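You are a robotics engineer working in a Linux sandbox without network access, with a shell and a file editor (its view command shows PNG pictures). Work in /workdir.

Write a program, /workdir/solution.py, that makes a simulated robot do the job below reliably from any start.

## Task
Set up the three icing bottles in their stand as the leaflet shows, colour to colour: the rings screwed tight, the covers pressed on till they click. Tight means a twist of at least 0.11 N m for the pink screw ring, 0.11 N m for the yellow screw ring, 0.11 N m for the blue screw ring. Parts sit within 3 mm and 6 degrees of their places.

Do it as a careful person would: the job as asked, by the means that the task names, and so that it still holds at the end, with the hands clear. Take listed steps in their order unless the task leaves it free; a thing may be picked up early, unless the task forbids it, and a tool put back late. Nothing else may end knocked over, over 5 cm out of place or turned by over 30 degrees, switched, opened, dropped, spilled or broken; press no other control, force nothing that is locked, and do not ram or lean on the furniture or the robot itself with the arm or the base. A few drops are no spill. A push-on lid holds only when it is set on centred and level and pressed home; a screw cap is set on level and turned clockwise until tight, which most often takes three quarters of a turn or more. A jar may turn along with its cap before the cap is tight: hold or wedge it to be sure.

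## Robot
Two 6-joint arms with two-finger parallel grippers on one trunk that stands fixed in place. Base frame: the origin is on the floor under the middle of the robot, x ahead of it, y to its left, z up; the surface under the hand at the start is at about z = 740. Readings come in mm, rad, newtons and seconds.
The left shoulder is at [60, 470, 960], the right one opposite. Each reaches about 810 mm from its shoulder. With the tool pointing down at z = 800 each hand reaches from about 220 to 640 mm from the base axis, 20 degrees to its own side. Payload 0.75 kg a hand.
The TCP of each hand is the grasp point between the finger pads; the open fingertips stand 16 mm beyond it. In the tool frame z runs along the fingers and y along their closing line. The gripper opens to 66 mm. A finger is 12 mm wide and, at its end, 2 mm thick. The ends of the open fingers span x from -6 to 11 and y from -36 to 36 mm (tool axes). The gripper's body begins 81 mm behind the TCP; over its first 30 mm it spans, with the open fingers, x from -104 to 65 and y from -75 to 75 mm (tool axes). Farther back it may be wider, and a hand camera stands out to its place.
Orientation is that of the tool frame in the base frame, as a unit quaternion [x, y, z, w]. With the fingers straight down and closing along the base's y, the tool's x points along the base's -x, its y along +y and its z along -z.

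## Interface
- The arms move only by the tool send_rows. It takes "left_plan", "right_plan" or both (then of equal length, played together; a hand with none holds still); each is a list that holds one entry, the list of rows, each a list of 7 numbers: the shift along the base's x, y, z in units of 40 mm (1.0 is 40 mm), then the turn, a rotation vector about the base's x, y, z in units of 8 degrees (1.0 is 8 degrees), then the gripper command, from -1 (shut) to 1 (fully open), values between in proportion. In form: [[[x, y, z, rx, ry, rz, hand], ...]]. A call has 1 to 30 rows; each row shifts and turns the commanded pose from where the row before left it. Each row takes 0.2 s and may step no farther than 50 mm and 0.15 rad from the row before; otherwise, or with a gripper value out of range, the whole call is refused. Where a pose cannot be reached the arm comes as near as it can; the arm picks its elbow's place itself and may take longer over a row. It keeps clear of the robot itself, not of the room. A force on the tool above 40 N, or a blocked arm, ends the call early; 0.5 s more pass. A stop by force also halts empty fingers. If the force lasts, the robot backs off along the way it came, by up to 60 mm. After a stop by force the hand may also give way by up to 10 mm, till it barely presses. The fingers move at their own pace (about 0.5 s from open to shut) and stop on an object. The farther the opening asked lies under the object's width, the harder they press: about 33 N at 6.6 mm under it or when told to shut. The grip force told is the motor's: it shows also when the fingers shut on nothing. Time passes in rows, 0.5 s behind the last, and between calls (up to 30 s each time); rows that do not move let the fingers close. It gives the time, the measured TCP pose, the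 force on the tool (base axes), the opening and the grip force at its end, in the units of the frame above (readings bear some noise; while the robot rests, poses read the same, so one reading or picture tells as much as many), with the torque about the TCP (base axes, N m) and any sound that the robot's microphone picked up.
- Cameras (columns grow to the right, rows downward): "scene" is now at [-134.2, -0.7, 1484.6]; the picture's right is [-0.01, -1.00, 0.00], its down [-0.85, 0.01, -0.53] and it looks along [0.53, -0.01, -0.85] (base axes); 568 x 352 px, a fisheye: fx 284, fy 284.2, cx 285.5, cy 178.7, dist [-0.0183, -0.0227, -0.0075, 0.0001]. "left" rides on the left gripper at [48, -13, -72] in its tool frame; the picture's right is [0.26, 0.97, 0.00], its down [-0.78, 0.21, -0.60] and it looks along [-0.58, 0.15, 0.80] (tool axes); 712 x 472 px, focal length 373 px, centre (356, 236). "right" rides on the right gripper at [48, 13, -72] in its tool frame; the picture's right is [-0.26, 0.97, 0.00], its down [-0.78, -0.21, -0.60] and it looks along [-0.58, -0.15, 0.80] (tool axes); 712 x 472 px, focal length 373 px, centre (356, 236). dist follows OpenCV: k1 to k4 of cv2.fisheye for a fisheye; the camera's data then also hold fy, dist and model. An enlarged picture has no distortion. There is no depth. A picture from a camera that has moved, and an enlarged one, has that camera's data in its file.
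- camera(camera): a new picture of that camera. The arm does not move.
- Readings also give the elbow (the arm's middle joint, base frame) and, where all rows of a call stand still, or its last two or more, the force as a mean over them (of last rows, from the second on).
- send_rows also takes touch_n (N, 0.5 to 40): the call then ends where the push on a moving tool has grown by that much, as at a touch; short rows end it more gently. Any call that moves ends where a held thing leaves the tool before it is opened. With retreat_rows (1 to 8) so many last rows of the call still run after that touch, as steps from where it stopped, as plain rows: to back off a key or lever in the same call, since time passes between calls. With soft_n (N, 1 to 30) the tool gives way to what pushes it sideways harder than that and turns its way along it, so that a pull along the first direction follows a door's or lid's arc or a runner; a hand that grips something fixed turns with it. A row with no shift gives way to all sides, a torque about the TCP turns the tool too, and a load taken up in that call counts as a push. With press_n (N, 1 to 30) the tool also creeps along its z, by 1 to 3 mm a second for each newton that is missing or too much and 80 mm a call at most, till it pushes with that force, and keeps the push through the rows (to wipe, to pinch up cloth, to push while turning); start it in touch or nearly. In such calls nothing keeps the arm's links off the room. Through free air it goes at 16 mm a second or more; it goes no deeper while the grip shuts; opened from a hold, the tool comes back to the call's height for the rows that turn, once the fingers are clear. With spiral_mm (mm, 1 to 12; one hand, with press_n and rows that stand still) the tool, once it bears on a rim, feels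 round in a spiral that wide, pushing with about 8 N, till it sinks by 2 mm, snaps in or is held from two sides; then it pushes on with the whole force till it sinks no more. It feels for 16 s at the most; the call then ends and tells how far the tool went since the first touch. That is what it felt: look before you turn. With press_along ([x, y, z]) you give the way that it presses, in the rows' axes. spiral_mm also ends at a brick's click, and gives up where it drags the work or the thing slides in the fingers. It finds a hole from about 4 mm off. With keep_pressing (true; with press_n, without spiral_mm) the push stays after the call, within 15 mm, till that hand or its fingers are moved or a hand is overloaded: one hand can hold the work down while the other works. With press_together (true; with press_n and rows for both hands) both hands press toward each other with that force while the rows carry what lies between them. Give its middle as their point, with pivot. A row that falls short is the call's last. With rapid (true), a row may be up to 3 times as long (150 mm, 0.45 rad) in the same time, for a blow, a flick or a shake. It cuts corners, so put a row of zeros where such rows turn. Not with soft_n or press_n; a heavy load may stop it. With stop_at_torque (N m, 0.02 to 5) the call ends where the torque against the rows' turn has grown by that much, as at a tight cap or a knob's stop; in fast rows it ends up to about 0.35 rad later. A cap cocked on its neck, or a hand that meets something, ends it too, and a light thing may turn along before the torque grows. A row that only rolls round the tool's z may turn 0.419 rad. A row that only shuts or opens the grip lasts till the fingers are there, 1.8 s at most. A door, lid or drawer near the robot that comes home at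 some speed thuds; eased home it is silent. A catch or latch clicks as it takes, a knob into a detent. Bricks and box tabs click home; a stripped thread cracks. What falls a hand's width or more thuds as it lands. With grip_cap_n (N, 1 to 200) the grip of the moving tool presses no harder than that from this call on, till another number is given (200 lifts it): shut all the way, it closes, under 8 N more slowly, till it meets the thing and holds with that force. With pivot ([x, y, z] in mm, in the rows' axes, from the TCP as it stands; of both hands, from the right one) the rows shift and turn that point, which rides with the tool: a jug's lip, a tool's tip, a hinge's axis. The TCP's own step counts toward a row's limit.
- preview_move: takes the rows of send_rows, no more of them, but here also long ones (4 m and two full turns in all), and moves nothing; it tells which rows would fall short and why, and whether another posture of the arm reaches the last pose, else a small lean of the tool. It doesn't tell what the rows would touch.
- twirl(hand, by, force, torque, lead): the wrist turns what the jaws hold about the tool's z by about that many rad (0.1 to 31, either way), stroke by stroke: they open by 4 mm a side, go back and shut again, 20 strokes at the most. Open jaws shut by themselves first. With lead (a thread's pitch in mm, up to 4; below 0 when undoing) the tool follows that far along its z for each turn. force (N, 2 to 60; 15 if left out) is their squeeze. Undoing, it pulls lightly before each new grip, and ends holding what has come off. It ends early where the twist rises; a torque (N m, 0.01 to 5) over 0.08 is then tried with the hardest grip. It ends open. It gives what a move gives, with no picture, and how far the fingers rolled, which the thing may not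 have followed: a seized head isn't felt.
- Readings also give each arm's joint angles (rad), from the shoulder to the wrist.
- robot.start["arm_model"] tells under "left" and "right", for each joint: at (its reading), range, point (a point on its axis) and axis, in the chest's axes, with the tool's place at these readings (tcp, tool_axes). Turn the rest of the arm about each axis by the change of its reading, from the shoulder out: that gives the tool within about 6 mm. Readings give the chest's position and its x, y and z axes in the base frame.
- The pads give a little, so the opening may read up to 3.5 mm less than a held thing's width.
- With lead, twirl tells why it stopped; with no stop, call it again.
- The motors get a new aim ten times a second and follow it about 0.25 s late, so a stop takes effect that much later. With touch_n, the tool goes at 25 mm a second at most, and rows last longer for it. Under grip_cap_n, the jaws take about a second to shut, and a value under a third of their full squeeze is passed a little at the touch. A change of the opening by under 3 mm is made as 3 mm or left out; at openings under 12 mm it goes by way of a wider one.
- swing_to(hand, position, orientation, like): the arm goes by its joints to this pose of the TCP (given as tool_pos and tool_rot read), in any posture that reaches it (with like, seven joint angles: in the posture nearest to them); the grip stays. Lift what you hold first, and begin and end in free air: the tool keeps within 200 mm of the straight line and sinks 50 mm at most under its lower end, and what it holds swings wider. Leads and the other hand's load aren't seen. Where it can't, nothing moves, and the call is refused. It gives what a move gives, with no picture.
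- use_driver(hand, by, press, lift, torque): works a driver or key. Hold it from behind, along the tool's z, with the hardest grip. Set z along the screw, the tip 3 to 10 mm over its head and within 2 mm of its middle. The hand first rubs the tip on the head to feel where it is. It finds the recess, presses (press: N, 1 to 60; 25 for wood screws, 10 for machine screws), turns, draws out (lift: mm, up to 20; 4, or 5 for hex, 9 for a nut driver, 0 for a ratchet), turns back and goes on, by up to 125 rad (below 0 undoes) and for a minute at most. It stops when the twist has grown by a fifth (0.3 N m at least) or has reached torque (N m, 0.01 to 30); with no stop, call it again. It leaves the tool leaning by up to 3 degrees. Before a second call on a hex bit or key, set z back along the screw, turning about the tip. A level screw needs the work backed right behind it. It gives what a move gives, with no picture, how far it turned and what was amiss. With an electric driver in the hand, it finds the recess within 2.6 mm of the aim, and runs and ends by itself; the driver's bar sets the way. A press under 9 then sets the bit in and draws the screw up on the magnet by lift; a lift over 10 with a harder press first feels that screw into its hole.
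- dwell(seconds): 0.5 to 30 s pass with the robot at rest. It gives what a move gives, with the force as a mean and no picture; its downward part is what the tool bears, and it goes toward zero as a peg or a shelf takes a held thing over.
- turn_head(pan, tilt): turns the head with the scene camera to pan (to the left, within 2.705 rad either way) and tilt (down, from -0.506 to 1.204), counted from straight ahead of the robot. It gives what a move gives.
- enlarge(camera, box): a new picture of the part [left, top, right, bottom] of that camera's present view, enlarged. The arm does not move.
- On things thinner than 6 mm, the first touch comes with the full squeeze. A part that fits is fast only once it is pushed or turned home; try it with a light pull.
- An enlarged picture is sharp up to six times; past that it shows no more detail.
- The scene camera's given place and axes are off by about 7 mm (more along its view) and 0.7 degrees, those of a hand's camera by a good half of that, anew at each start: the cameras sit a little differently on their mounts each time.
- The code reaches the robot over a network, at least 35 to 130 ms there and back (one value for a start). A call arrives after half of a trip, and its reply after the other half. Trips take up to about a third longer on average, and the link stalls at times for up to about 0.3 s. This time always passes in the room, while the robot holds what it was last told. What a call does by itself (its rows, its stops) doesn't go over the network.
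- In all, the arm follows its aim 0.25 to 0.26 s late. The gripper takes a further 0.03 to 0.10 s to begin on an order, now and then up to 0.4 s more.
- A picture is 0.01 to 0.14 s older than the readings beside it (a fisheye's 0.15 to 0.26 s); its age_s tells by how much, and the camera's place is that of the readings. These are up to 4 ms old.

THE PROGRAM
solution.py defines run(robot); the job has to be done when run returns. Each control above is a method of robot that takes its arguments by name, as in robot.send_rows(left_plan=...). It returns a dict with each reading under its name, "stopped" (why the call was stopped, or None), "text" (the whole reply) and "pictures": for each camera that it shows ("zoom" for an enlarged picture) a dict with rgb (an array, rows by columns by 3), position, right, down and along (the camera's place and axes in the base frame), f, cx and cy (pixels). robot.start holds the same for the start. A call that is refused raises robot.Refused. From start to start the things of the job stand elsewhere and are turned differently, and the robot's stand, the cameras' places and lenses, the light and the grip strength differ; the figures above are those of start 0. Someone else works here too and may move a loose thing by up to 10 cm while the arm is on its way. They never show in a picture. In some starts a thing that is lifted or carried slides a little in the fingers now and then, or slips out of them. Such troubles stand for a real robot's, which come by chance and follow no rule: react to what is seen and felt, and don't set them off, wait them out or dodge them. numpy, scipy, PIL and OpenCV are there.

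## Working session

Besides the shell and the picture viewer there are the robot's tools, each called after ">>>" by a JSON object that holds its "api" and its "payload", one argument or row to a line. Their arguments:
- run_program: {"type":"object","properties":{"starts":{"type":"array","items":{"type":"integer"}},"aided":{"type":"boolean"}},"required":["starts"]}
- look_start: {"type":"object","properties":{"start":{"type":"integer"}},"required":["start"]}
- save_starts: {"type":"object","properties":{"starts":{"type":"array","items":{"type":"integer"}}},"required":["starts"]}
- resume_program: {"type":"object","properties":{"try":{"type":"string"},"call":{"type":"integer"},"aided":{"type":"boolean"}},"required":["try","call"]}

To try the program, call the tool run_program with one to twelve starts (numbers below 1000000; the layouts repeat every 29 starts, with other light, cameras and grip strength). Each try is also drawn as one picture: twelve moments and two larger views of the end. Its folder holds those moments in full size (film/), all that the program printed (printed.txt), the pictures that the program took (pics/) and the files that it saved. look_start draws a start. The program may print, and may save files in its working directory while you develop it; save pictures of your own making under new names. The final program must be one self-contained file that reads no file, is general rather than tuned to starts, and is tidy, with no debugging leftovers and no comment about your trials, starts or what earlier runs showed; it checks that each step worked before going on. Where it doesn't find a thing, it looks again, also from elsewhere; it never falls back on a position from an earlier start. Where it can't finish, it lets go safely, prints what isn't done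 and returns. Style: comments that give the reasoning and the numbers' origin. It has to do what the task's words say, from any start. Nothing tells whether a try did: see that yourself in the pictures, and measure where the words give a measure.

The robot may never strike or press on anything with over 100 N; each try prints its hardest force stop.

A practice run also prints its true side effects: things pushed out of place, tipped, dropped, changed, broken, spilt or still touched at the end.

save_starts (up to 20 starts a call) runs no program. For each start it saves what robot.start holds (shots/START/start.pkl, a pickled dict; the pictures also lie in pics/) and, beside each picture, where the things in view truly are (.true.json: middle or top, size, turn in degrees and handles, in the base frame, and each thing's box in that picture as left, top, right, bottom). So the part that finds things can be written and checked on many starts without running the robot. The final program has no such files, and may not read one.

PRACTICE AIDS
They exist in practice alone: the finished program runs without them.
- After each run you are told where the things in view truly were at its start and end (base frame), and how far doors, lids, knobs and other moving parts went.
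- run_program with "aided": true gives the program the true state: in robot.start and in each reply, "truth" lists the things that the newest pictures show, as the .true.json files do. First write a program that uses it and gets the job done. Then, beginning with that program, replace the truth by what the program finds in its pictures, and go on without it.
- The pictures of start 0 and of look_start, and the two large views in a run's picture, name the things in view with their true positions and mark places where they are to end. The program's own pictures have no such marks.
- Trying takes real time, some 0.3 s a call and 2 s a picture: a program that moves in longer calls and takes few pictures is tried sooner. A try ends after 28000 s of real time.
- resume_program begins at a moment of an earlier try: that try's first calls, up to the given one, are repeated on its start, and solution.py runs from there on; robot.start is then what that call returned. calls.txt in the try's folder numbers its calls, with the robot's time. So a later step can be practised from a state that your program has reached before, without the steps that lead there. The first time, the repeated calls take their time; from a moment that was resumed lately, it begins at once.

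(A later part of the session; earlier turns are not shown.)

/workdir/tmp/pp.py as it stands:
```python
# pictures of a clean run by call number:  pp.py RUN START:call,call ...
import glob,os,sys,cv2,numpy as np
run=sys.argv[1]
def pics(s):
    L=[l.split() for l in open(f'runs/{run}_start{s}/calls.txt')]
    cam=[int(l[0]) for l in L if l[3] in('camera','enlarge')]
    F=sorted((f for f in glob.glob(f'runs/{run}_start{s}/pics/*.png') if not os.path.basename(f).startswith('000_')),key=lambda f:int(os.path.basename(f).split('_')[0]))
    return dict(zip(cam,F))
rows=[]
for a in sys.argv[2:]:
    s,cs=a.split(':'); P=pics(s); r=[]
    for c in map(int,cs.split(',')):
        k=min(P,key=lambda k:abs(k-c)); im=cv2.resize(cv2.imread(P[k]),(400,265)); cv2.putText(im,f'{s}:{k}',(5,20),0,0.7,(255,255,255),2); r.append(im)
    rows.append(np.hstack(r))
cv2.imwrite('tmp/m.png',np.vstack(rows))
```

>>> {"api": "run_program", "payload": {
  "starts": [136,137,138,139,140,141,142,143,144,145,146,147]
}}

```text
start 136: the program ran to its end; ended at 1519 s after 920 calls; force stops 0; side effects: none; picture: runs/042_start136/film.png
truly, at the start (base frame, mm): bottle stand middle [531.0, 157.0, 760.0], turned -100.0 degrees; pink icing bottle middle [622.0, 421.0, 795.0], turned -90.0 degrees; white coupler middle [507.0, 491.0, 759.0], turned -90.0 degrees; silver nozzle middle [473.0, -243.0, 771.0], turned -90.0 degrees; yellow icing bottle middle [622.0, 351.0, 795.0], turned -90.0 degrees; white coupler middle [507.0, 421.0, 759.0], turned -90.0 degrees; gold nozzle middle [473.0, -103.0, 771.0], turned -90.0 degrees; blue icing bottle middle [622.0, 491.0, 795.0], turned -90.0 degrees; black nozzle middle [473.0, -173.0, 771.0], turned -90.0 degrees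; pink screw ring middle [548.0, -103.0, 767.0], turned 90.0 degrees; pink nozzle cover middle [623.0, -173.0, 772.0], turned 90.0 degrees; yellow screw ring middle [548.0, -173.0, 767.0], turned 90.0 degrees; yellow nozzle cover middle [623.0, -243.0, 772.0], turned 90.0 degrees; blue screw ring middle [548.0, -243.0, 767.0], turned 90.0 degrees; blue nozzle cover middle [623.0, -103.0, 772.0], turned 90.0 degrees; nozzle board middle [548.0, -173.0, 747.0], turned -90.0 degrees
truly, at the end (base frame, mm): bottle stand middle [533.0, 155.0, 760.0], turned -100.0 degrees; pink icing bottle middle [546.0, 233.0, 795.0], turned -100.0 degrees; yellow icing bottle middle [533.0, 155.0, 795.0], turned -100.0 degrees; blue icing bottle middle [518.0, 76.0, 795.0], turned 170.0 degrees; pink screw ring middle [546.0, 233.0, 838.0], turned 97.0 degrees; pink nozzle cover middle [546.0, 233.0, 862.0], turned 108.0 degrees; yellow screw ring middle [533.0, 155.0, 838.0], turned 96.0 degrees; yellow nozzle cover middle [533.0, 155.0, 862.0], turned 106.0 degrees; blue screw ring middle [518.0, 76.0, 838.0], turned 94.0 degrees; blue nozzle cover middle [518.0, 76.0, 862.0], turned 57.0 degrees; bottle board middle [568.0, 421.0, 747.0], turned -90.0 degrees; red tea towel middle [567.0, 646.0, 763.0], its own corners [[450.0, 716.0, 775.0], [475.0, 564.0, 793.0], [669.0, 574.0, 779.0], [686.0, 711.0, 756.0]], 21% lying open; blue washing tub middle [568.0, 642.0, 772.0], turned -90.0 degrees; teal t-shirt middle [629.0, -505.0, 775.0], its own corners (two of the hem, then the upper outer ends) [[710.0, -510.0, 742.0], [634.0, -528.0, 741.0], [613.0, -407.0, 741.0], [690.0, -578.0, 743.0]], the middle of its top edge [537.0, -453.0, 742.0], 17% lying open
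All three bottles are set up.

start 137: the program ran to its end; ended at 1546 s after 945 calls; force stops 0; side effects: none; picture: runs/042_start137/film.png
truly, at the start (base frame, mm): bottle stand middle [505.0, 128.0, 760.0], turned -74.0 degrees; pink icing bottle middle [621.0, 420.0, 795.0], turned -83.0 degrees; silver nozzle middle [473.0, -243.0, 771.0], turned -90.0 degrees; yellow icing bottle middle [629.0, 351.0, 795.0], turned -83.0 degrees; gold nozzle middle [473.0, -103.0, 771.0], turned -90.0 degrees; blue icing bottle middle [613.0, 490.0, 795.0], turned -83.0 degrees; white coupler middle [515.0, 338.0, 759.0], turned -83.0 degrees; black nozzle middle [473.0, -173.0, 771.0], turned -90.0 degrees; pink screw ring middle [548.0, -103.0, 767.0], turned 90.0 degrees; pink nozzle cover middle [623.0, -173.0, 772.0], turned 90.0 degrees; yellow screw ring middle [548.0, -173.0, 767.0], turned 90.0 degrees; yellow nozzle cover middle [623.0, -243.0, 772.0], turned 90.0 degrees; blue screw ring middle [548.0, -243.0, 767.0], turned 90.0 degrees; blue nozzle cover middle [623.0, -103.0, 772.0], turned 90.0 degrees; nozzle board middle [548.0, -173.0, 747.0], turned -90.0 degrees
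truly, at the end (base frame, mm): bottle stand middle [507.0, 122.0, 760.0], turned -75.0 degrees; pink icing bottle middle [485.0, 199.0, 795.0], turned -75.0 degrees; yellow icing bottle middle [507.0, 122.0, 795.0], turned -165.0 degrees; blue icing bottle middle [527.0, 45.0, 795.0], turned -165.0 degrees; pink screw ring middle [485.0, 199.0, 838.0], turned 122.0 degrees; pink nozzle cover middle [485.0, 199.0, 862.0], turned 132.0 degrees; yellow screw ring middle [507.0, 122.0, 838.0], turned 121.0 degrees; yellow nozzle cover middle [507.0, 122.0, 862.0], turned 133.0 degrees; blue screw ring middle [527.0, 45.0, 838.0], turned 119.0 degrees; blue nozzle cover middle [527.0, 45.0, 862.0], turned 80.0 degrees; bottle board middle [567.0, 414.0, 747.0], turned -83.0 degrees; red tea towel middle [567.0, 646.0, 763.0], its own corners [[450.0, 716.0, 775.0], [475.0, 564.0, 793.0], [669.0, 574.0, 779.0], [686.0, 711.0, 756.0]], 21% lying open; blue washing tub middle [568.0, 642.0, 772.0], turned -90.0 degrees; teal t-shirt middle [629.0, -505.0, 775.0], its own corners (two of the hem, then the upper outer ends) [[710.0, -509.0, 742.0], [634.0, -528.0, 741.0], [613.0, -406.0, 741.0], [690.0, -578.0, 743.0]], the middle of its top edge [537.0, -452.0, 742.0], 17% lying open
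All three bottles are set up.

start 138: the program ran to its end; ended at 1482 s after 889 calls; force stops 0; side effects: none; picture: runs/042_start138/film.png
truly, at the start (base frame, mm): bottle stand middle [528.0, 137.0, 760.0], turned -76.0 degrees; pink icing bottle middle [633.0, 404.0, 795.0], turned -96.0 degrees; silver nozzle middle [473.0, -243.0, 771.0], turned -90.0 degrees; yellow icing bottle middle [626.0, 335.0, 795.0], turned -96.0 degrees; gold nozzle middle [473.0, -103.0, 771.0], turned -90.0 degrees; blue icing bottle middle [640.0, 474.0, 795.0], turned -96.0 degrees; black nozzle middle [473.0, -173.0, 771.0], turned -90.0 degrees; pink screw ring middle [548.0, -103.0, 767.0], turned 90.0 degrees; pink nozzle cover middle [623.0, -173.0, 772.0], turned 90.0 degrees; yellow screw ring middle [548.0, -173.0, 767.0], turned 90.0 degrees; yellow nozzle cover middle [623.0, -243.0, 772.0], turned 90.0 degrees; blue screw ring middle [548.0, -243.0, 767.0], turned 90.0 degrees; blue nozzle cover middle [623.0, -103.0, 772.0], turned 90.0 degrees; nozzle board middle [548.0, -173.0, 747.0], turned -90.0 degrees
truly, at the end (base frame, mm): bottle stand middle [532.0, 132.0, 760.0], turned -76.0 degrees; pink icing bottle middle [513.0, 209.0, 795.0], turned -76.0 degrees; yellow icing bottle middle [532.0, 132.0, 795.0], turned -166.0 degrees; blue icing bottle middle [550.0, 54.0, 795.0], turned -166.0 degrees; pink screw ring middle [513.0, 209.0, 838.0], turned 122.0 degrees; pink nozzle cover middle [513.0, 209.0, 862.0], turned 132.0 degrees; yellow screw ring middle [532.0, 132.0, 838.0], turned 121.0 degrees; yellow nozzle cover middle [532.0, 132.0, 862.0], turned 131.0 degrees; blue screw ring middle [550.0, 54.0,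 838.0], turned 118.0 degrees; blue nozzle cover middle [550.0, 54.0, 862.0], turned 81.0 degrees; red tea towel middle [567.0, 646.0, 763.0], its own corners [[450.0, 716.0, 775.0], [475.0, 564.0, 793.0], [669.0, 574.0, 779.0], [686.0, 711.0, 756.0]], 21% lying open; bottle board middle [578.0, 410.0, 747.0], turned -96.0 degrees; blue washing tub middle [568.0, 642.0, 772.0], turned -90.0 degrees; teal t-shirt middle [629.0, -505.0, 775.0], its own corners (two of the hem, then the upper outer ends) [[710.0, -510.0, 742.0], [634.0, -528.0, 741.0], [613.0, -407.0, 741.0], [690.0, -578.0, 743.0]], the middle of its top edge [537.0, -453.0, 742.0], 17% lying open
All three bottles are set up.

start 139: the program ran to its end; ended at 1438 s after 890 calls; force stops 0; side effects: none; picture: runs/042_start139/film.png
truly, at the start (base frame, mm): bottle stand middle [522.0, 107.0, 760.0], turned -97.0 degrees; pink icing bottle middle [612.0, 396.0, 795.0], turned -100.0 degrees; white coupler middle [511.0, 485.0, 759.0], turned -100.0 degrees; silver nozzle middle [473.0, -243.0, 771.0], turned -90.0 degrees; yellow icing bottle middle [600.0, 327.0, 795.0], turned -100.0 degrees; white coupler middle [499.0, 416.0, 759.0], turned -100.0 degrees; gold nozzle middle [473.0, -103.0, 771.0], turned -90.0 degrees; blue icing bottle middle [625.0, 465.0, 795.0], turned -100.0 degrees; black nozzle middle [473.0, -173.0, 771.0], turned -90.0 degrees; pink screw ring middle [548.0, -103.0, 767.0], turned 90.0 degrees; pink nozzle cover middle [623.0, -173.0, 772.0], turned 90.0 degrees; yellow screw ring middle [548.0, -173.0, 767.0], turned 90.0 degrees; yellow nozzle cover middle [623.0, -243.0, 772.0], turned 90.0 degrees; blue screw ring middle [548.0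, -243.0, 767.0], turned 90.0 degrees; blue nozzle cover middle [623.0, -103.0, 772.0], turned 90.0 degrees; nozzle board middle [548.0, -173.0, 747.0], turned -90.0 degrees
truly, at the end (base frame, mm): bottle stand middle [522.0, 100.0, 760.0], turned -97.0 degrees; pink icing bottle middle [531.0, 179.0, 795.0], turned -97.0 degrees; yellow icing bottle middle [523.0, 100.0, 795.0], turned -97.0 degrees; blue icing bottle middle [513.0, 20.0, 795.0], turned 173.0 degrees; pink screw ring middle [531.0, 179.0, 838.0], turned 100.0 degrees; pink nozzle cover middle [531.0, 179.0, 862.0], turned 111.0 degrees; yellow screw ring middle [523.0, 100.0, 838.0], turned 99.0 degrees; yellow nozzle cover middle [523.0, 100.0, 862.0], turned 109.0 degrees; blue screw ring middle [513.0, 20.0, 838.0], turned 97.0 degrees; blue nozzle cover middle [513.0, 20.0, 862.0], turned 60.0 degrees; bottle board middle [558.0, 405.0, 747.0], turned -100.0 degrees; red tea towel middle [567.0, 646.0, 763.0], its own corners [[450.0, 716.0, 775.0], [475.0, 564.0, 793.0], [669.0, 574.0, 779.0], [686.0, 711.0, 756.0]], 21% lying open; blue washing tub middle [568.0, 642.0, 772.0], turned -90.0 degrees; teal t-shirt middle [629.0, -505.0, 775.0], its own corners (two of the hem, then the upper outer ends) [[710.0, -510.0, 742.0], [634.0, -528.0, 741.0], [613.0, -407.0, 741.0], [690.0, -578.0, 743.0]], the middle of its top edge [537.0, -453.0, 742.0], 17% lying open
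All three bottles are set up.

start 140: the program ran to its end; ended at 1535 s after 894 calls; force stops 0; side effects: none; picture: runs/042_start140/film.png
truly, at the start (base frame, mm): bottle stand middle [506.0, 147.0, 760.0], turned -80.0 degrees; pink icing bottle middle [633.0, 423.0, 795.0], turned -94.0 degrees; silver nozzle middle [473.0, -243.0, 771.0], turned -90.0 degrees; yellow icing bottle middle [628.0, 353.0, 795.0], turned -94.0 degrees; gold nozzle middle [473.0, -103.0, 771.0], turned -90.0 degrees; blue icing bottle middle [637.0, 493.0, 795.0], turned -94.0 degrees; black nozzle middle [473.0, -173.0, 771.0], turned -90.0 degrees; pink screw ring middle [548.0, -103.0, 767.0], turned 90.0 degrees; pink nozzle cover middle [623.0, -173.0, 772.0], turned 90.0 degrees; yellow screw ring middle [548.0, -173.0, 767.0], turned 90.0 degrees; yellow nozzle cover middle [623.0, -243.0, 772.0], turned 90.0 degrees; blue screw ring middle [548.0, -243.0, 767.0], turned 90.0 degrees; blue nozzle cover middle [623.0, -103.0, 772.0], turned 90.0 degrees; nozzle board middle [548.0, -173.0, 747.0], turned -90.0 degrees; teal t-shirt middle [629.0, -505.0, 775.0], its own corners (two of the hem, then the upper outer ends) [[710.0, -509.0, 742.0], [634.0, -528.0, 741.0], [613.0, -406.0, 741.0], [690.0, -578.0, 743.0]], the middle of its top edge [537.0, -452.0, 742.0], 17% lying open
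truly, at the end (base frame, mm): bottle stand middle [505.0, 137.0, 760.0], turned -79.0 degrees; pink icing bottle middle [490.0, 216.0, 795.0], turned -79.0 degrees; yellow icing bottle middle [505.0, 137.0, 795.0], turned -169.0 degrees; blue icing bottle middle [520.0, 59.0, 795.0], turned -169.0 degrees; pink screw ring middle [490.0, 216.0, 838.0], turned 119.0 degrees; pink nozzle cover middle [490.0, 216.0, 862.0], turned 129.0 degrees; yellow screw ring middle [505.0, 137.0, 838.0], turned 117.0 degrees; yellow nozzle cover middle [505.0, 137.0, 862.0], turned 129.0 degrees; blue screw ring middle [520.0, 59.0, 838.0], turned 112.0 degrees; blue nozzle cover middle [520.0, 59.0, 862.0], turned 77.0 degrees; bottle board middle [578.0, 427.0, 747.0], turned -94.0 degrees; red tea towel middle [567.0, 646.0, 763.0], its own corners [[450.0, 716.0, 775.0], [475.0, 564.0, 793.0], [669.0, 574.0, 779.0], [686.0, 711.0, 756.0]], 21% lying open; blue washing tub middle [568.0, 642.0, 772.0], turned -90.0 degrees; teal t-shirt middle [629.0, -505.0, 775.0], its own corners (two of the hem, then the upper outer ends) [[710.0, -509.0, 742.0], [634.0, -528.0, 741.0], [613.0, -406.0, 741.0], [690.0, -578.0, 743.0]], the middle of its top edge [537.0, -452.0, 742.0], 17% lying open
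All three bottles are set up.

start 141: the program ran to its end; ended at 1431 s after 841 calls; force stops 0; side effects: none; picture: runs/042_start141/film.png
truly, at the start (base frame, mm): bottle stand middle [502.0, 152.0, 760.0], turned -64.0 degrees; pink icing bottle middle [624.0, 421.0, 795.0], turned -91.0 degrees; silver nozzle middle [473.0, -243.0, 771.0], turned -90.0 degrees; yellow icing bottle middle [623.0, 351.0, 795.0], turned -91.0 degrees; gold nozzle middle [473.0, -103.0, 771.0], turned -90.0 degrees; blue icing bottle middle [625.0, 491.0, 795.0], turned -91.0 degrees; black nozzle middle [473.0, -173.0, 771.0], turned -90.0 degrees; pink screw ring middle [548.0, -103.0, 767.0], turned 90.0 degrees; pink nozzle cover middle [623.0, -173.0, 772.0], turned 90.0 degrees; yellow screw ring middle [548.0, -173.0, 767.0], turned 90.0 degrees; yellow nozzle cover middle [623.0, -243.0, 772.0], turned 90.0 degrees; blue screw ring middle [548.0, -243.0, 767.0], turned 90.0 degrees; blue nozzle cover middle [623.0, -103.0, 772.0], turned 90.0 degrees; nozzle board middle [548.0, -173.0, 747.0], turned -90.0 degrees
truly, at the end (base frame, mm): bottle stand middle [504.0, 147.0, 760.0], turned -65.0 degrees; pink icing bottle middle [470.0, 219.0, 795.0], turned -65.0 degrees; yellow icing bottle middle [505.0, 147.0, 795.0], turned -155.0 degrees; blue icing bottle middle [538.0, 75.0, 795.0], turned -155.0 degrees; pink screw ring middle [470.0, 219.0, 838.0], turned 133.0 degrees; pink nozzle cover middle [470.0, 219.0, 862.0], turned 144.0 degrees; yellow screw ring middle [505.0, 147.0, 838.0], turned 133.0 degrees; yellow nozzle cover middle [505.0, 147.0, 862.0], turned 141.0 degrees; blue screw ring middle [538.0, 75.0,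 838.0], turned 131.0 degrees; blue nozzle cover middle [538.0, 75.0, 862.0], turned 94.0 degrees; bottle board middle [567.0, 422.0, 747.0], turned -91.0 degrees; red tea towel middle [567.0, 646.0, 763.0], its own corners [[450.0, 716.0, 775.0], [475.0, 564.0, 793.0], [669.0, 574.0, 779.0], [686.0, 711.0, 756.0]], 21% lying open; blue washing tub middle [568.0, 642.0, 772.0], turned -90.0 degrees; teal t-shirt middle [629.0, -505.0, 775.0], its own corners (two of the hem, then the upper outer ends) [[710.0, -510.0, 742.0], [634.0, -528.0, 741.0], [613.0, -407.0, 741.0], [690.0, -578.0, 743.0]], the middle of its top edge [537.0, -453.0, 742.0], 17% lying open
All three bottles are set up.

start 142: the program ran to its end; ended at 1515 s after 902 calls; force stops 0; side effects: none; picture: runs/042_start142/film.png
truly, at the start (base frame, mm): bottle stand middle [544.0, 120.0, 760.0], turned -90.0 degrees; pink icing bottle middle [622.0, 420.0, 795.0], turned -85.0 degrees; white coupler middle [502.0, 480.0, 759.0], turned -85.0 degrees; silver nozzle middle [473.0, -243.0, 771.0], turned -90.0 degrees; yellow icing bottle middle [628.0, 350.0, 795.0], turned -85.0 degrees; gold nozzle middle [473.0, -103.0, 771.0], turned -90.0 degrees; blue icing bottle middle [616.0, 490.0, 795.0], turned -85.0 degrees; black nozzle middle [473.0, -173.0, 771.0], turned -90.0 degrees; pink screw ring middle [548.0, -103.0, 767.0], turned 90.0 degrees; pink nozzle cover middle [623.0, -173.0, 772.0], turned 90.0 degrees; yellow screw ring middle [548.0, -173.0, 767.0], turned 90.0 degrees; yellow nozzle cover middle [623.0, -243.0, 772.0], turned 90.0 degrees; blue screw ring middle [548.0, -243.0, 767.0], turned 90.0 degrees; blue nozzle cover middle [623.0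, -103.0, 772.0], turned 90.0 degrees; nozzle board middle [548.0, -173.0, 747.0], turned -90.0 degrees; teal t-shirt middle [629.0, -505.0, 775.0], its own corners (two of the hem, then the upper outer ends) [[710.0, -510.0, 742.0], [634.0, -528.0, 741.0], [613.0, -407.0, 741.0], [690.0, -578.0, 743.0]], the middle of its top edge [537.0, -453.0, 742.0], 17% lying open
truly, at the end (base frame, mm): bottle stand middle [546.0, 111.0, 760.0], turned -90.0 degrees; pink icing bottle middle [546.0, 190.0, 795.0], turned -90.0 degrees; yellow icing bottle middle [547.0, 111.0, 795.0], turned -90.0 degrees; blue icing bottle middle [546.0, 31.0, 795.0], turned 180.0 degrees; pink screw ring middle [546.0, 190.0, 838.0], turned 107.0 degrees; pink nozzle cover middle [546.0, 190.0, 862.0], turned 116.0 degrees; yellow screw ring middle [547.0, 111.0, 838.0], turned 107.0 degrees; yellow nozzle cover middle [547.0, 111.0, 862.0], turned 120.0 degrees; blue screw ring middle [546.0, 31.0, 838.0], turned 104.0 degrees; blue nozzle cover middle [546.0, 31.0, 862.0], turned 66.0 degrees; bottle board middle [567.0, 416.0, 747.0], turned -85.0 degrees; red tea towel middle [567.0, 646.0, 763.0], its own corners [[450.0, 716.0, 775.0], [475.0, 564.0, 793.0], [669.0, 574.0, 779.0], [686.0, 711.0, 756.0]], 21% lying open; blue washing tub middle [568.0, 642.0, 772.0], turned -90.0 degrees; teal t-shirt middle [629.0, -505.0, 775.0], its own corners (two of the hem, then the upper outer ends) [[710.0, -510.0, 742.0], [634.0, -528.0, 741.0], [613.0, -407.0, 741.0], [690.0, -578.0, 743.0]], the middle of its top edge [537.0, -453.0, 742.0], 17% lying open
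All three bottles are set up.

start 143: the program ran to its end; ended at 1488 s after 908 calls; force stops 0; side effects: none; picture: runs/042_start143/film.png
truly, at the start (base frame, mm): bottle stand middle [548.0, 156.0, 760.0], turned -79.0 degrees; pink icing bottle middle [605.0, 419.0, 795.0], turned -91.0 degrees; white coupler middle [491.0, 490.0, 759.0], turned -91.0 degrees; silver nozzle middle [473.0, -243.0, 771.0], turned -90.0 degrees; yellow icing bottle middle [604.0, 349.0, 795.0], turned -91.0 degrees; gold nozzle middle [473.0, -103.0, 771.0], turned -90.0 degrees; blue icing bottle middle [606.0, 489.0, 795.0], turned -91.0 degrees; black nozzle middle [473.0, -173.0, 771.0], turned -90.0 degrees; pink screw ring middle [548.0, -103.0, 767.0], turned 90.0 degrees; pink nozzle cover middle [623.0, -173.0, 772.0], turned 90.0 degrees; yellow screw ring middle [548.0, -173.0, 767.0], turned 90.0 degrees; yellow nozzle cover middle [623.0, -243.0, 772.0], turned 90.0 degrees; blue screw ring middle [548.0, -243.0, 767.0], turned 90.0 degrees; blue nozzle cover middle [623.0, -103.0, 772.0], turned 90.0 degrees; nozzle board middle [548.0, -173.0, 747.0], turned -90.0 degrees
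truly, at the end (base frame, mm): bottle stand middle [550.0, 149.0, 760.0], turned -80.0 degrees; pink icing bottle middle [536.0, 227.0, 795.0], turned -80.0 degrees; yellow icing bottle middle [550.0, 149.0, 795.0], turned -80.0 degrees; blue icing bottle middle [563.0, 71.0, 795.0], turned -170.0 degrees; pink screw ring middle [536.0, 227.0, 838.0], turned 112.0 degrees; pink nozzle cover middle [536.0, 227.0, 862.0], turned 129.0 degrees; yellow screw ring middle [550.0, 149.0, 838.0], turned 116.0 degrees; yellow nozzle cover middle [550.0, 149.0, 862.0], turned 126.0 degrees; blue screw ring middle [563.0, 71.0, 838.0], turned 114.0 degrees; blue nozzle cover middle [563.0, 71.0, 862.0], turned 76.0 degrees; bottle board middle [550.0, 419.0, 747.0], turned -91.0 degrees; red tea towel middle [567.0, 646.0, 763.0], its own corners [[450.0, 716.0, 775.0], [475.0, 564.0, 793.0], [669.0, 574.0, 779.0], [686.0, 711.0, 756.0]], 21% lying open; blue washing tub middle [568.0, 642.0, 772.0], turned -90.0 degrees; teal t-shirt middle [629.0, -505.0, 775.0], its own corners (two of the hem, then the upper outer ends) [[710.0, -509.0, 742.0], [634.0, -528.0, 741.0], [613.0, -406.0, 741.0], [690.0, -578.0, 743.0]], the middle of its top edge [537.0, -452.0, 742.0], 17% lying open
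All three bottles are set up.

start 144: the program ran to its end; ended at 1439 s after 879 calls; force stops 0; side effects: none; picture: runs/042_start144/film.png
truly, at the start (base frame, mm): bottle stand middle [546.0, 122.0, 760.0], turned -82.0 degrees; pink icing bottle middle [609.0, 413.0, 795.0], turned -93.0 degrees; white coupler middle [498.0, 488.0, 759.0], turned -93.0 degrees; silver nozzle middle [473.0, -243.0, 771.0], turned -90.0 degrees; yellow icing bottle middle [606.0, 343.0, 795.0], turned -93.0 degrees; white coupler middle [495.0, 418.0, 759.0], turned -93.0 degrees; gold nozzle middle [473.0, -103.0, 771.0], turned -90.0 degrees; blue icing bottle middle [613.0, 483.0, 795.0], turned -93.0 degrees; black nozzle middle [473.0, -173.0, 771.0], turned -90.0 degrees; pink screw ring middle [548.0, -103.0, 767.0], turned 90.0 degrees; pink nozzle cover middle [623.0, -173.0, 772.0], turned 90.0 degrees; yellow screw ring middle [548.0, -173.0, 767.0], turned 90.0 degrees; yellow nozzle cover middle [623.0, -243.0, 772.0], turned 90.0 degrees; blue screw ring middle [548.0, -243.0, 767.0], turned 90.0 degrees; blue nozzle cover middle [623.0, -103.0, 772.0], turned 90.0 degrees; nozzle board middle [548.0, -173.0, 747.0], turned -90.0 degrees
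truly, at the end (base frame, mm): bottle stand middle [548.0, 113.0, 760.0], turned -83.0 degrees; pink icing bottle middle [538.0, 192.0, 795.0], turned -83.0 degrees; yellow icing bottle middle [548.0, 113.0, 795.0], turned -84.0 degrees; blue icing bottle middle [557.0, 34.0, 795.0], turned -173.0 degrees; pink screw ring middle [538.0, 192.0, 838.0], turned 113.0 degrees; pink nozzle cover middle [538.0, 192.0, 862.0], turned 125.0 degrees; yellow screw ring middle [548.0, 113.0, 838.0], turned 113.0 degrees; yellow nozzle cover middle [548.0, 113.0, 862.0], turned 124.0 degrees; blue screw ring middle [557.0, 34.0, 838.0], turned 110.0 degrees; blue nozzle cover middle [557.0, 34.0, 862.0], turned 69.0 degrees; bottle board middle [556.0, 415.0, 747.0], turned -92.0 degrees; red tea towel middle [567.0, 646.0, 763.0], its own corners [[450.0, 716.0, 775.0], [475.0, 564.0, 793.0], [669.0, 574.0, 779.0], [686.0, 711.0, 756.0]], 21% lying open; blue washing tub middle [568.0, 642.0, 772.0], turned -90.0 degrees; teal t-shirt middle [629.0, -505.0, 775.0], its own corners (two of the hem, then the upper outer ends) [[710.0, -510.0, 742.0], [634.0, -528.0, 741.0], [613.0, -407.0, 741.0], [690.0, -578.0, 743.0]], the middle of its top edge [537.0, -453.0, 742.0], 17% lying open
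All three bottles are set up.

start 145: the program ran to its end; ended at 1485 s after 875 calls; force stops 0; side effects: none; picture: runs/042_start145/film.png
truly, at the start (base frame, mm): bottle stand middle [525.0, 107.0, 760.0], turned -98.0 degrees; pink icing bottle middle [605.0, 407.0, 795.0], turned -96.0 degrees; white coupler middle [497.0, 488.0, 759.0], turned -96.0 degrees; silver nozzle middle [473.0, -243.0, 771.0], turned -90.0 degrees; yellow icing bottle middle [598.0, 338.0, 795.0], turned -96.0 degrees; white coupler middle [490.0, 419.0, 759.0], turned -96.0 degrees; gold nozzle middle [473.0, -103.0, 771.0], turned -90.0 degrees; blue icing bottle middle [611.0, 477.0, 795.0], turned -96.0 degrees; black nozzle middle [473.0, -173.0, 771.0], turned -90.0 degrees; pink screw ring middle [548.0, -103.0, 767.0], turned 90.0 degrees; pink nozzle cover middle [623.0, -173.0, 772.0], turned 90.0 degrees; yellow screw ring middle [548.0, -173.0, 767.0], turned 90.0 degrees; yellow nozzle cover middle [623.0, -243.0, 772.0], turned 90.0 degrees; blue screw ring middle [548.0, -243.0, 767.0], turned 90.0 degrees; blue nozzle cover middle [623.0, -103.0, 772.0], turned 90.0 degrees; nozzle board middle [548.0, -173.0, 747.0], turned -90.0 degrees
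truly, at the end (base frame, mm): bottle stand middle [528.0, 105.0, 760.0], turned -98.0 degrees; pink icing bottle middle [539.0, 184.0, 795.0], turned -98.0 degrees; yellow icing bottle middle [528.0, 105.0, 795.0], turned -98.0 degrees; blue icing bottle middle [517.0, 26.0, 795.0], turned 172.0 degrees; pink screw ring middle [539.0, 184.0, 838.0], turned 99.0 degrees; pink nozzle cover middle [539.0, 184.0, 862.0], turned 110.0 degrees; yellow screw ring middle [528.0, 105.0, 838.0], turned 98.0 degrees; yellow nozzle cover middle [528.0, 105.0, 862.0], turned 109.0 degrees; blue screw ring middle [517.0, 26.0, 838.0], turned 97.0 degrees; blue nozzle cover middle [517.0, 26.0, 862.0], turned 57.0 degrees; bottle board middle [550.0, 413.0, 747.0], turned -96.0 degrees; red tea towel middle [567.0, 646.0, 763.0], its own corners [[450.0, 716.0, 775.0], [475.0, 564.0, 793.0], [669.0, 574.0, 779.0], [686.0, 711.0, 756.0]], 21% lying open; blue washing tub middle [568.0, 642.0, 772.0], turned -90.0 degrees; teal t-shirt middle [629.0, -505.0, 775.0], its own corners (two of the hem, then the upper outer ends) [[710.0, -510.0, 742.0], [634.0, -528.0, 741.0], [613.0, -407.0, 741.0], [690.0, -578.0, 743.0]], the middle of its top edge [537.0, -453.0, 742.0], 17% lying open
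All three bottles are set up.

start 146: the program ran to its end; ended at 1465 s after 897 calls; force stops 0; side effects: none; picture: runs/042_start146/film.png
truly, at the start (base frame, mm): bottle stand middle [523.0, 115.0, 760.0], turned -92.0 degrees; pink icing bottle middle [630.0, 423.0, 795.0], turned -83.0 degrees; silver nozzle middle [473.0, -243.0, 771.0], turned -90.0 degrees; yellow icing bottle middle [639.0, 354.0, 795.0], turned -83.0 degrees; gold nozzle middle [473.0, -103.0, 771.0], turned -90.0 degrees; blue icing bottle middle [621.0, 492.0, 795.0], turned -83.0 degrees; white coupler middle [525.0, 339.0, 759.0], turned -83.0 degrees; black nozzle middle [473.0, -173.0, 771.0], turned -90.0 degrees; pink screw ring middle [548.0, -103.0, 767.0], turned 90.0 degrees; pink nozzle cover middle [623.0, -173.0, 772.0], turned 90.0 degrees; yellow screw ring middle [548.0, -173.0, 767.0], turned 90.0 degrees; yellow nozzle cover middle [623.0, -243.0, 772.0], turned 90.0 degrees; blue screw ring middle [548.0, -243.0, 767.0], turned 90.0 degrees; blue nozzle cover middle [623.0, -103.0, 772.0], turned 90.0 degrees; nozzle board middle [548.0, -173.0, 747.0], turned -90.0 degrees
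truly, at the end (base frame, mm): bottle stand middle [524.0, 109.0, 760.0], turned -92.0 degrees; pink icing bottle middle [527.0, 189.0, 795.0], turned -92.0 degrees; yellow icing bottle middle [524.0, 109.0, 795.0], turned -92.0 degrees; blue icing bottle middle [520.0, 30.0, 795.0], turned 178.0 degrees; pink screw ring middle [527.0, 189.0, 838.0], turned 91.0 degrees; pink nozzle cover middle [527.0, 189.0, 862.0], turned 115.0 degrees; yellow screw ring middle [524.0, 109.0, 838.0], turned 104.0 degrees; yellow nozzle cover middle [524.0, 109.0, 862.0], turned 115.0 degrees; blue screw ring middle [520.0, 30.0, 838.0], turned 102.0 degrees; blue nozzle cover middle [520.0, 30.0, 862.0], turned 65.0 degrees; bottle board middle [576.0, 416.0, 747.0], turned -83.0 degrees; red tea towel middle [567.0, 646.0, 763.0], its own corners [[450.0, 716.0, 775.0], [475.0, 564.0, 793.0], [669.0, 574.0, 779.0], [686.0, 711.0, 756.0]], 21% lying open; blue washing tub middle [568.0, 642.0, 772.0], turned -90.0 degrees; teal t-shirt middle [629.0, -505.0, 775.0], its own corners (two of the hem, then the upper outer ends) [[710.0, -509.0, 742.0], [634.0, -528.0, 741.0], [613.0, -406.0, 741.0], [690.0, -578.0, 743.0]], the middle of its top edge [537.0, -452.0, 742.0], 17% lying open
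All three bottles are set up.

start 147: the program ran to its end; ended at 1543 s after 924 calls; force stops 0; side effects: none; picture: runs/042_start147/film.png
truly, at the start (base frame, mm): bottle stand middle [511.0, 111.0, 760.0], turned -95.0 degrees; pink icing bottle middle [640.0, 412.0, 795.0], turned -93.0 degrees; silver nozzle middle [473.0, -243.0, 771.0], turned -90.0 degrees; yellow icing bottle middle [637.0, 343.0, 795.0], turned -93.0 degrees; gold nozzle middle [473.0, -103.0, 771.0], turned -90.0 degrees; blue icing bottle middle [644.0, 482.0, 795.0], turned -93.0 degrees; black nozzle middle [473.0, -173.0, 771.0], turned -90.0 degrees; pink screw ring middle [548.0, -103.0, 767.0], turned 90.0 degrees; pink nozzle cover middle [623.0, -173.0, 772.0], turned 90.0 degrees; yellow screw ring middle [548.0, -173.0, 767.0], turned 90.0 degrees; yellow nozzle cover middle [623.0, -243.0, 772.0], turned 90.0 degrees; blue screw ring middle [548.0, -243.0, 767.0], turned 90.0 degrees; blue nozzle cover middle [623.0, -103.0, 772.0], turned 90.0 degrees; nozzle board middle [548.0, -173.0, 747.0], turned -90.0 degrees
truly, at the end (base frame, mm): bottle stand middle [513.0, 106.0, 760.0], turned -95.0 degrees; pink icing bottle middle [519.0, 185.0, 795.0], turned -95.0 degrees; yellow icing bottle middle [513.0, 106.0, 795.0], turned -95.0 degrees; blue icing bottle middle [506.0, 26.0, 795.0], turned 175.0 degrees; pink screw ring middle [519.0, 185.0, 838.0], turned 102.0 degrees; pink nozzle cover middle [519.0, 185.0, 862.0], turned 112.0 degrees; yellow screw ring middle [513.0, 106.0, 838.0], turned 101.0 degrees; yellow nozzle cover middle [513.0, 106.0, 862.0], turned 112.0 degrees; blue screw ring middle [506.0, 26.0, 838.0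], turned 99.0 degrees; blue nozzle cover middle [506.0, 26.0, 862.0], turned 62.0 degrees; red tea towel middle [567.0, 646.0, 763.0], its own corners [[450.0, 716.0, 775.0], [475.0, 564.0, 793.0], [669.0, 574.0, 779.0], [686.0, 711.0, 756.0]], 21% lying open; teal t-shirt middle [629.0, -505.0, 775.0], its own corners (two of the hem, then the upper outer ends) [[710.0, -510.0, 742.0], [634.0, -528.0, 741.0], [613.0, -407.0, 741.0], [690.0, -578.0, 743.0]], the middle of its top edge [537.0, -453.0, 742.0], 17% lying open; blue washing tub middle [568.0, 642.0, 772.0], turned -90.0 degrees; bottle board middle [587.0, 415.0, 747.0], turned -93.0 degrees
All three bottles are set up.
```

```bash
cd /workdir && python3 - <<'E'
import glob
for d in sorted(glob.glob('runs/042_*')):
    L=[l.split() for l in open(d+'/calls.txt')]
    g=[int(l[0]) for i,l in enumerate(L) if l[3]=='enlarge' and L[i-1][3]!='enlarge']
    print(d[9:],len(L),g)
    if len(g)>7:
        for c in g[2:]:
            print('   ',c,' '.join(f'{l[0]}:{l[3][:2]}' for l in L[c-12:c-1]))
E
```

```text
start136 920 [17, 53, 92, 309, 338, 860, 889]
start137 945 [17, 51, 90, 280, 308, 884, 914]
start138 889 [17, 51, 91, 272, 301, 828, 858]
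start139 890 [17, 51, 106, 285, 314, 830, 860]
start140 894 [17, 51, 99, 285, 314, 584, 832, 863]
    99 88:se 89:se 90:se 91:ca 92:se 93:se 94:se 95:sw 96:se 97:ca 98:se
    285 274:se 275:se 276:se 277:ca 278:se 279:se 280:se 281:sw 282:se 283:ca 284:se
    314 303:se 304:ca 305:se 306:se 307:ca 308:sw 309:se 310:se 311:se 312:ca 313:se
    584 573:se 574:sw 575:se 576:se 577:se 578:se 579:ca 580:se 581:ca 582:sw 583:se
    832 821:se 822:se 823:se 824:se 825:se 826:se 827:se 828:se 829:sw 830:se 831:se
    863 852:ca 853:se 854:se 855:ca 856:sw 857:se 858:se 859:se 860:ca 861:se 862:se
start141 841 [17, 51, 92, 271, 300, 779, 809]
start142 902 [17, 51, 88, 294, 323, 839, 869]
start143 908 [17, 53, 94, 292, 321, 441, 846, 876]
    94 83:se 84:se 85:se 86:ca 87:se 88:se 89:se 90:sw 91:se 92:ca 93:se
    292 281:se 282:se 283:se 284:ca 285:se 286:se 287:se 288:sw 289:se 290:ca 291:se
    321 310:se 311:ca 312:se 313:se 314:ca 315:sw 316:se 317:se 318:se 319:ca 320:se
    441 430:ca 431:se 432:se 433:se 434:sw 435:se 436:ca 437:se 438:ca 439:sw 440:se
    846 835:se 836:se 837:se 838:se 839:se 840:se 841:se 842:se 843:sw 844:se 845:se
    876 865:ca 866:se 867:se 868:ca 869:sw 870:se 871:se 872:se 873:ca 874:se 875:se
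start144 879 [17, 51, 92, 276, 305, 817, 846]
start145 875 [17, 51, 91, 272, 301, 814, 844]
start146 897 [17, 53, 99, 290, 319, 835, 865]
start147 924 [17, 51, 107, 330, 359, 861, 892]
```

```bash
cd /workdir && python3 tmp/pp.py 042 140:579,581,595 143:436,438,452 && python3 - <<'E'
L=[l.split() for l in open('/workdir/runs/042_start147/calls.txt')]
print(' '.join(f'{l[0]}:{l[3][:2]}' for l in L[55:330] if l[3] in('camera','swing_to')))
E
```

```text
62:ca 70:ca 74:ca 76:ca 83:ca 91:ca 99:ca 103:sw 105:ca 118:ca 124:ca 127:ca 129:ca 130:sw 134:ca 136:ca 144:ca 148:ca 150:ca 158:ca 165:ca 173:ca 177:sw 179:ca 181:ca 188:ca 192:ca 194:ca 202:ca 206:sw 208:ca 210:ca 217:ca 221:ca 223:ca 231:ca 239:ca 247:ca 251:sw 253:ca 255:ca 262:ca 266:ca 268:ca 276:ca 280:sw 282:ca 284:ca 291:ca 295:ca 297:ca 305:ca 313:ca 322:ca 326:sw 328:ca
```

View /workdir/tmp/m.png

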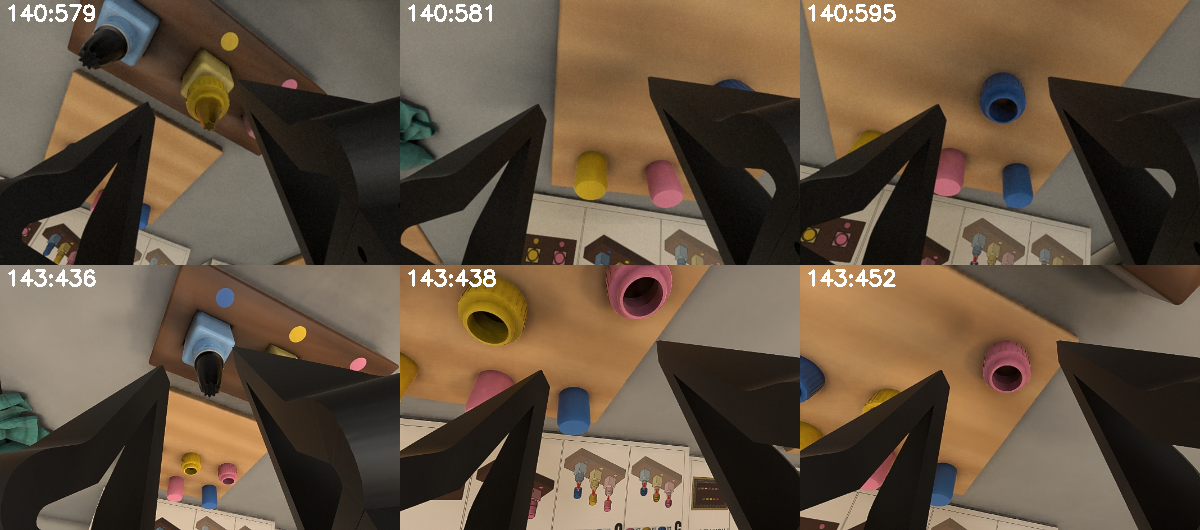

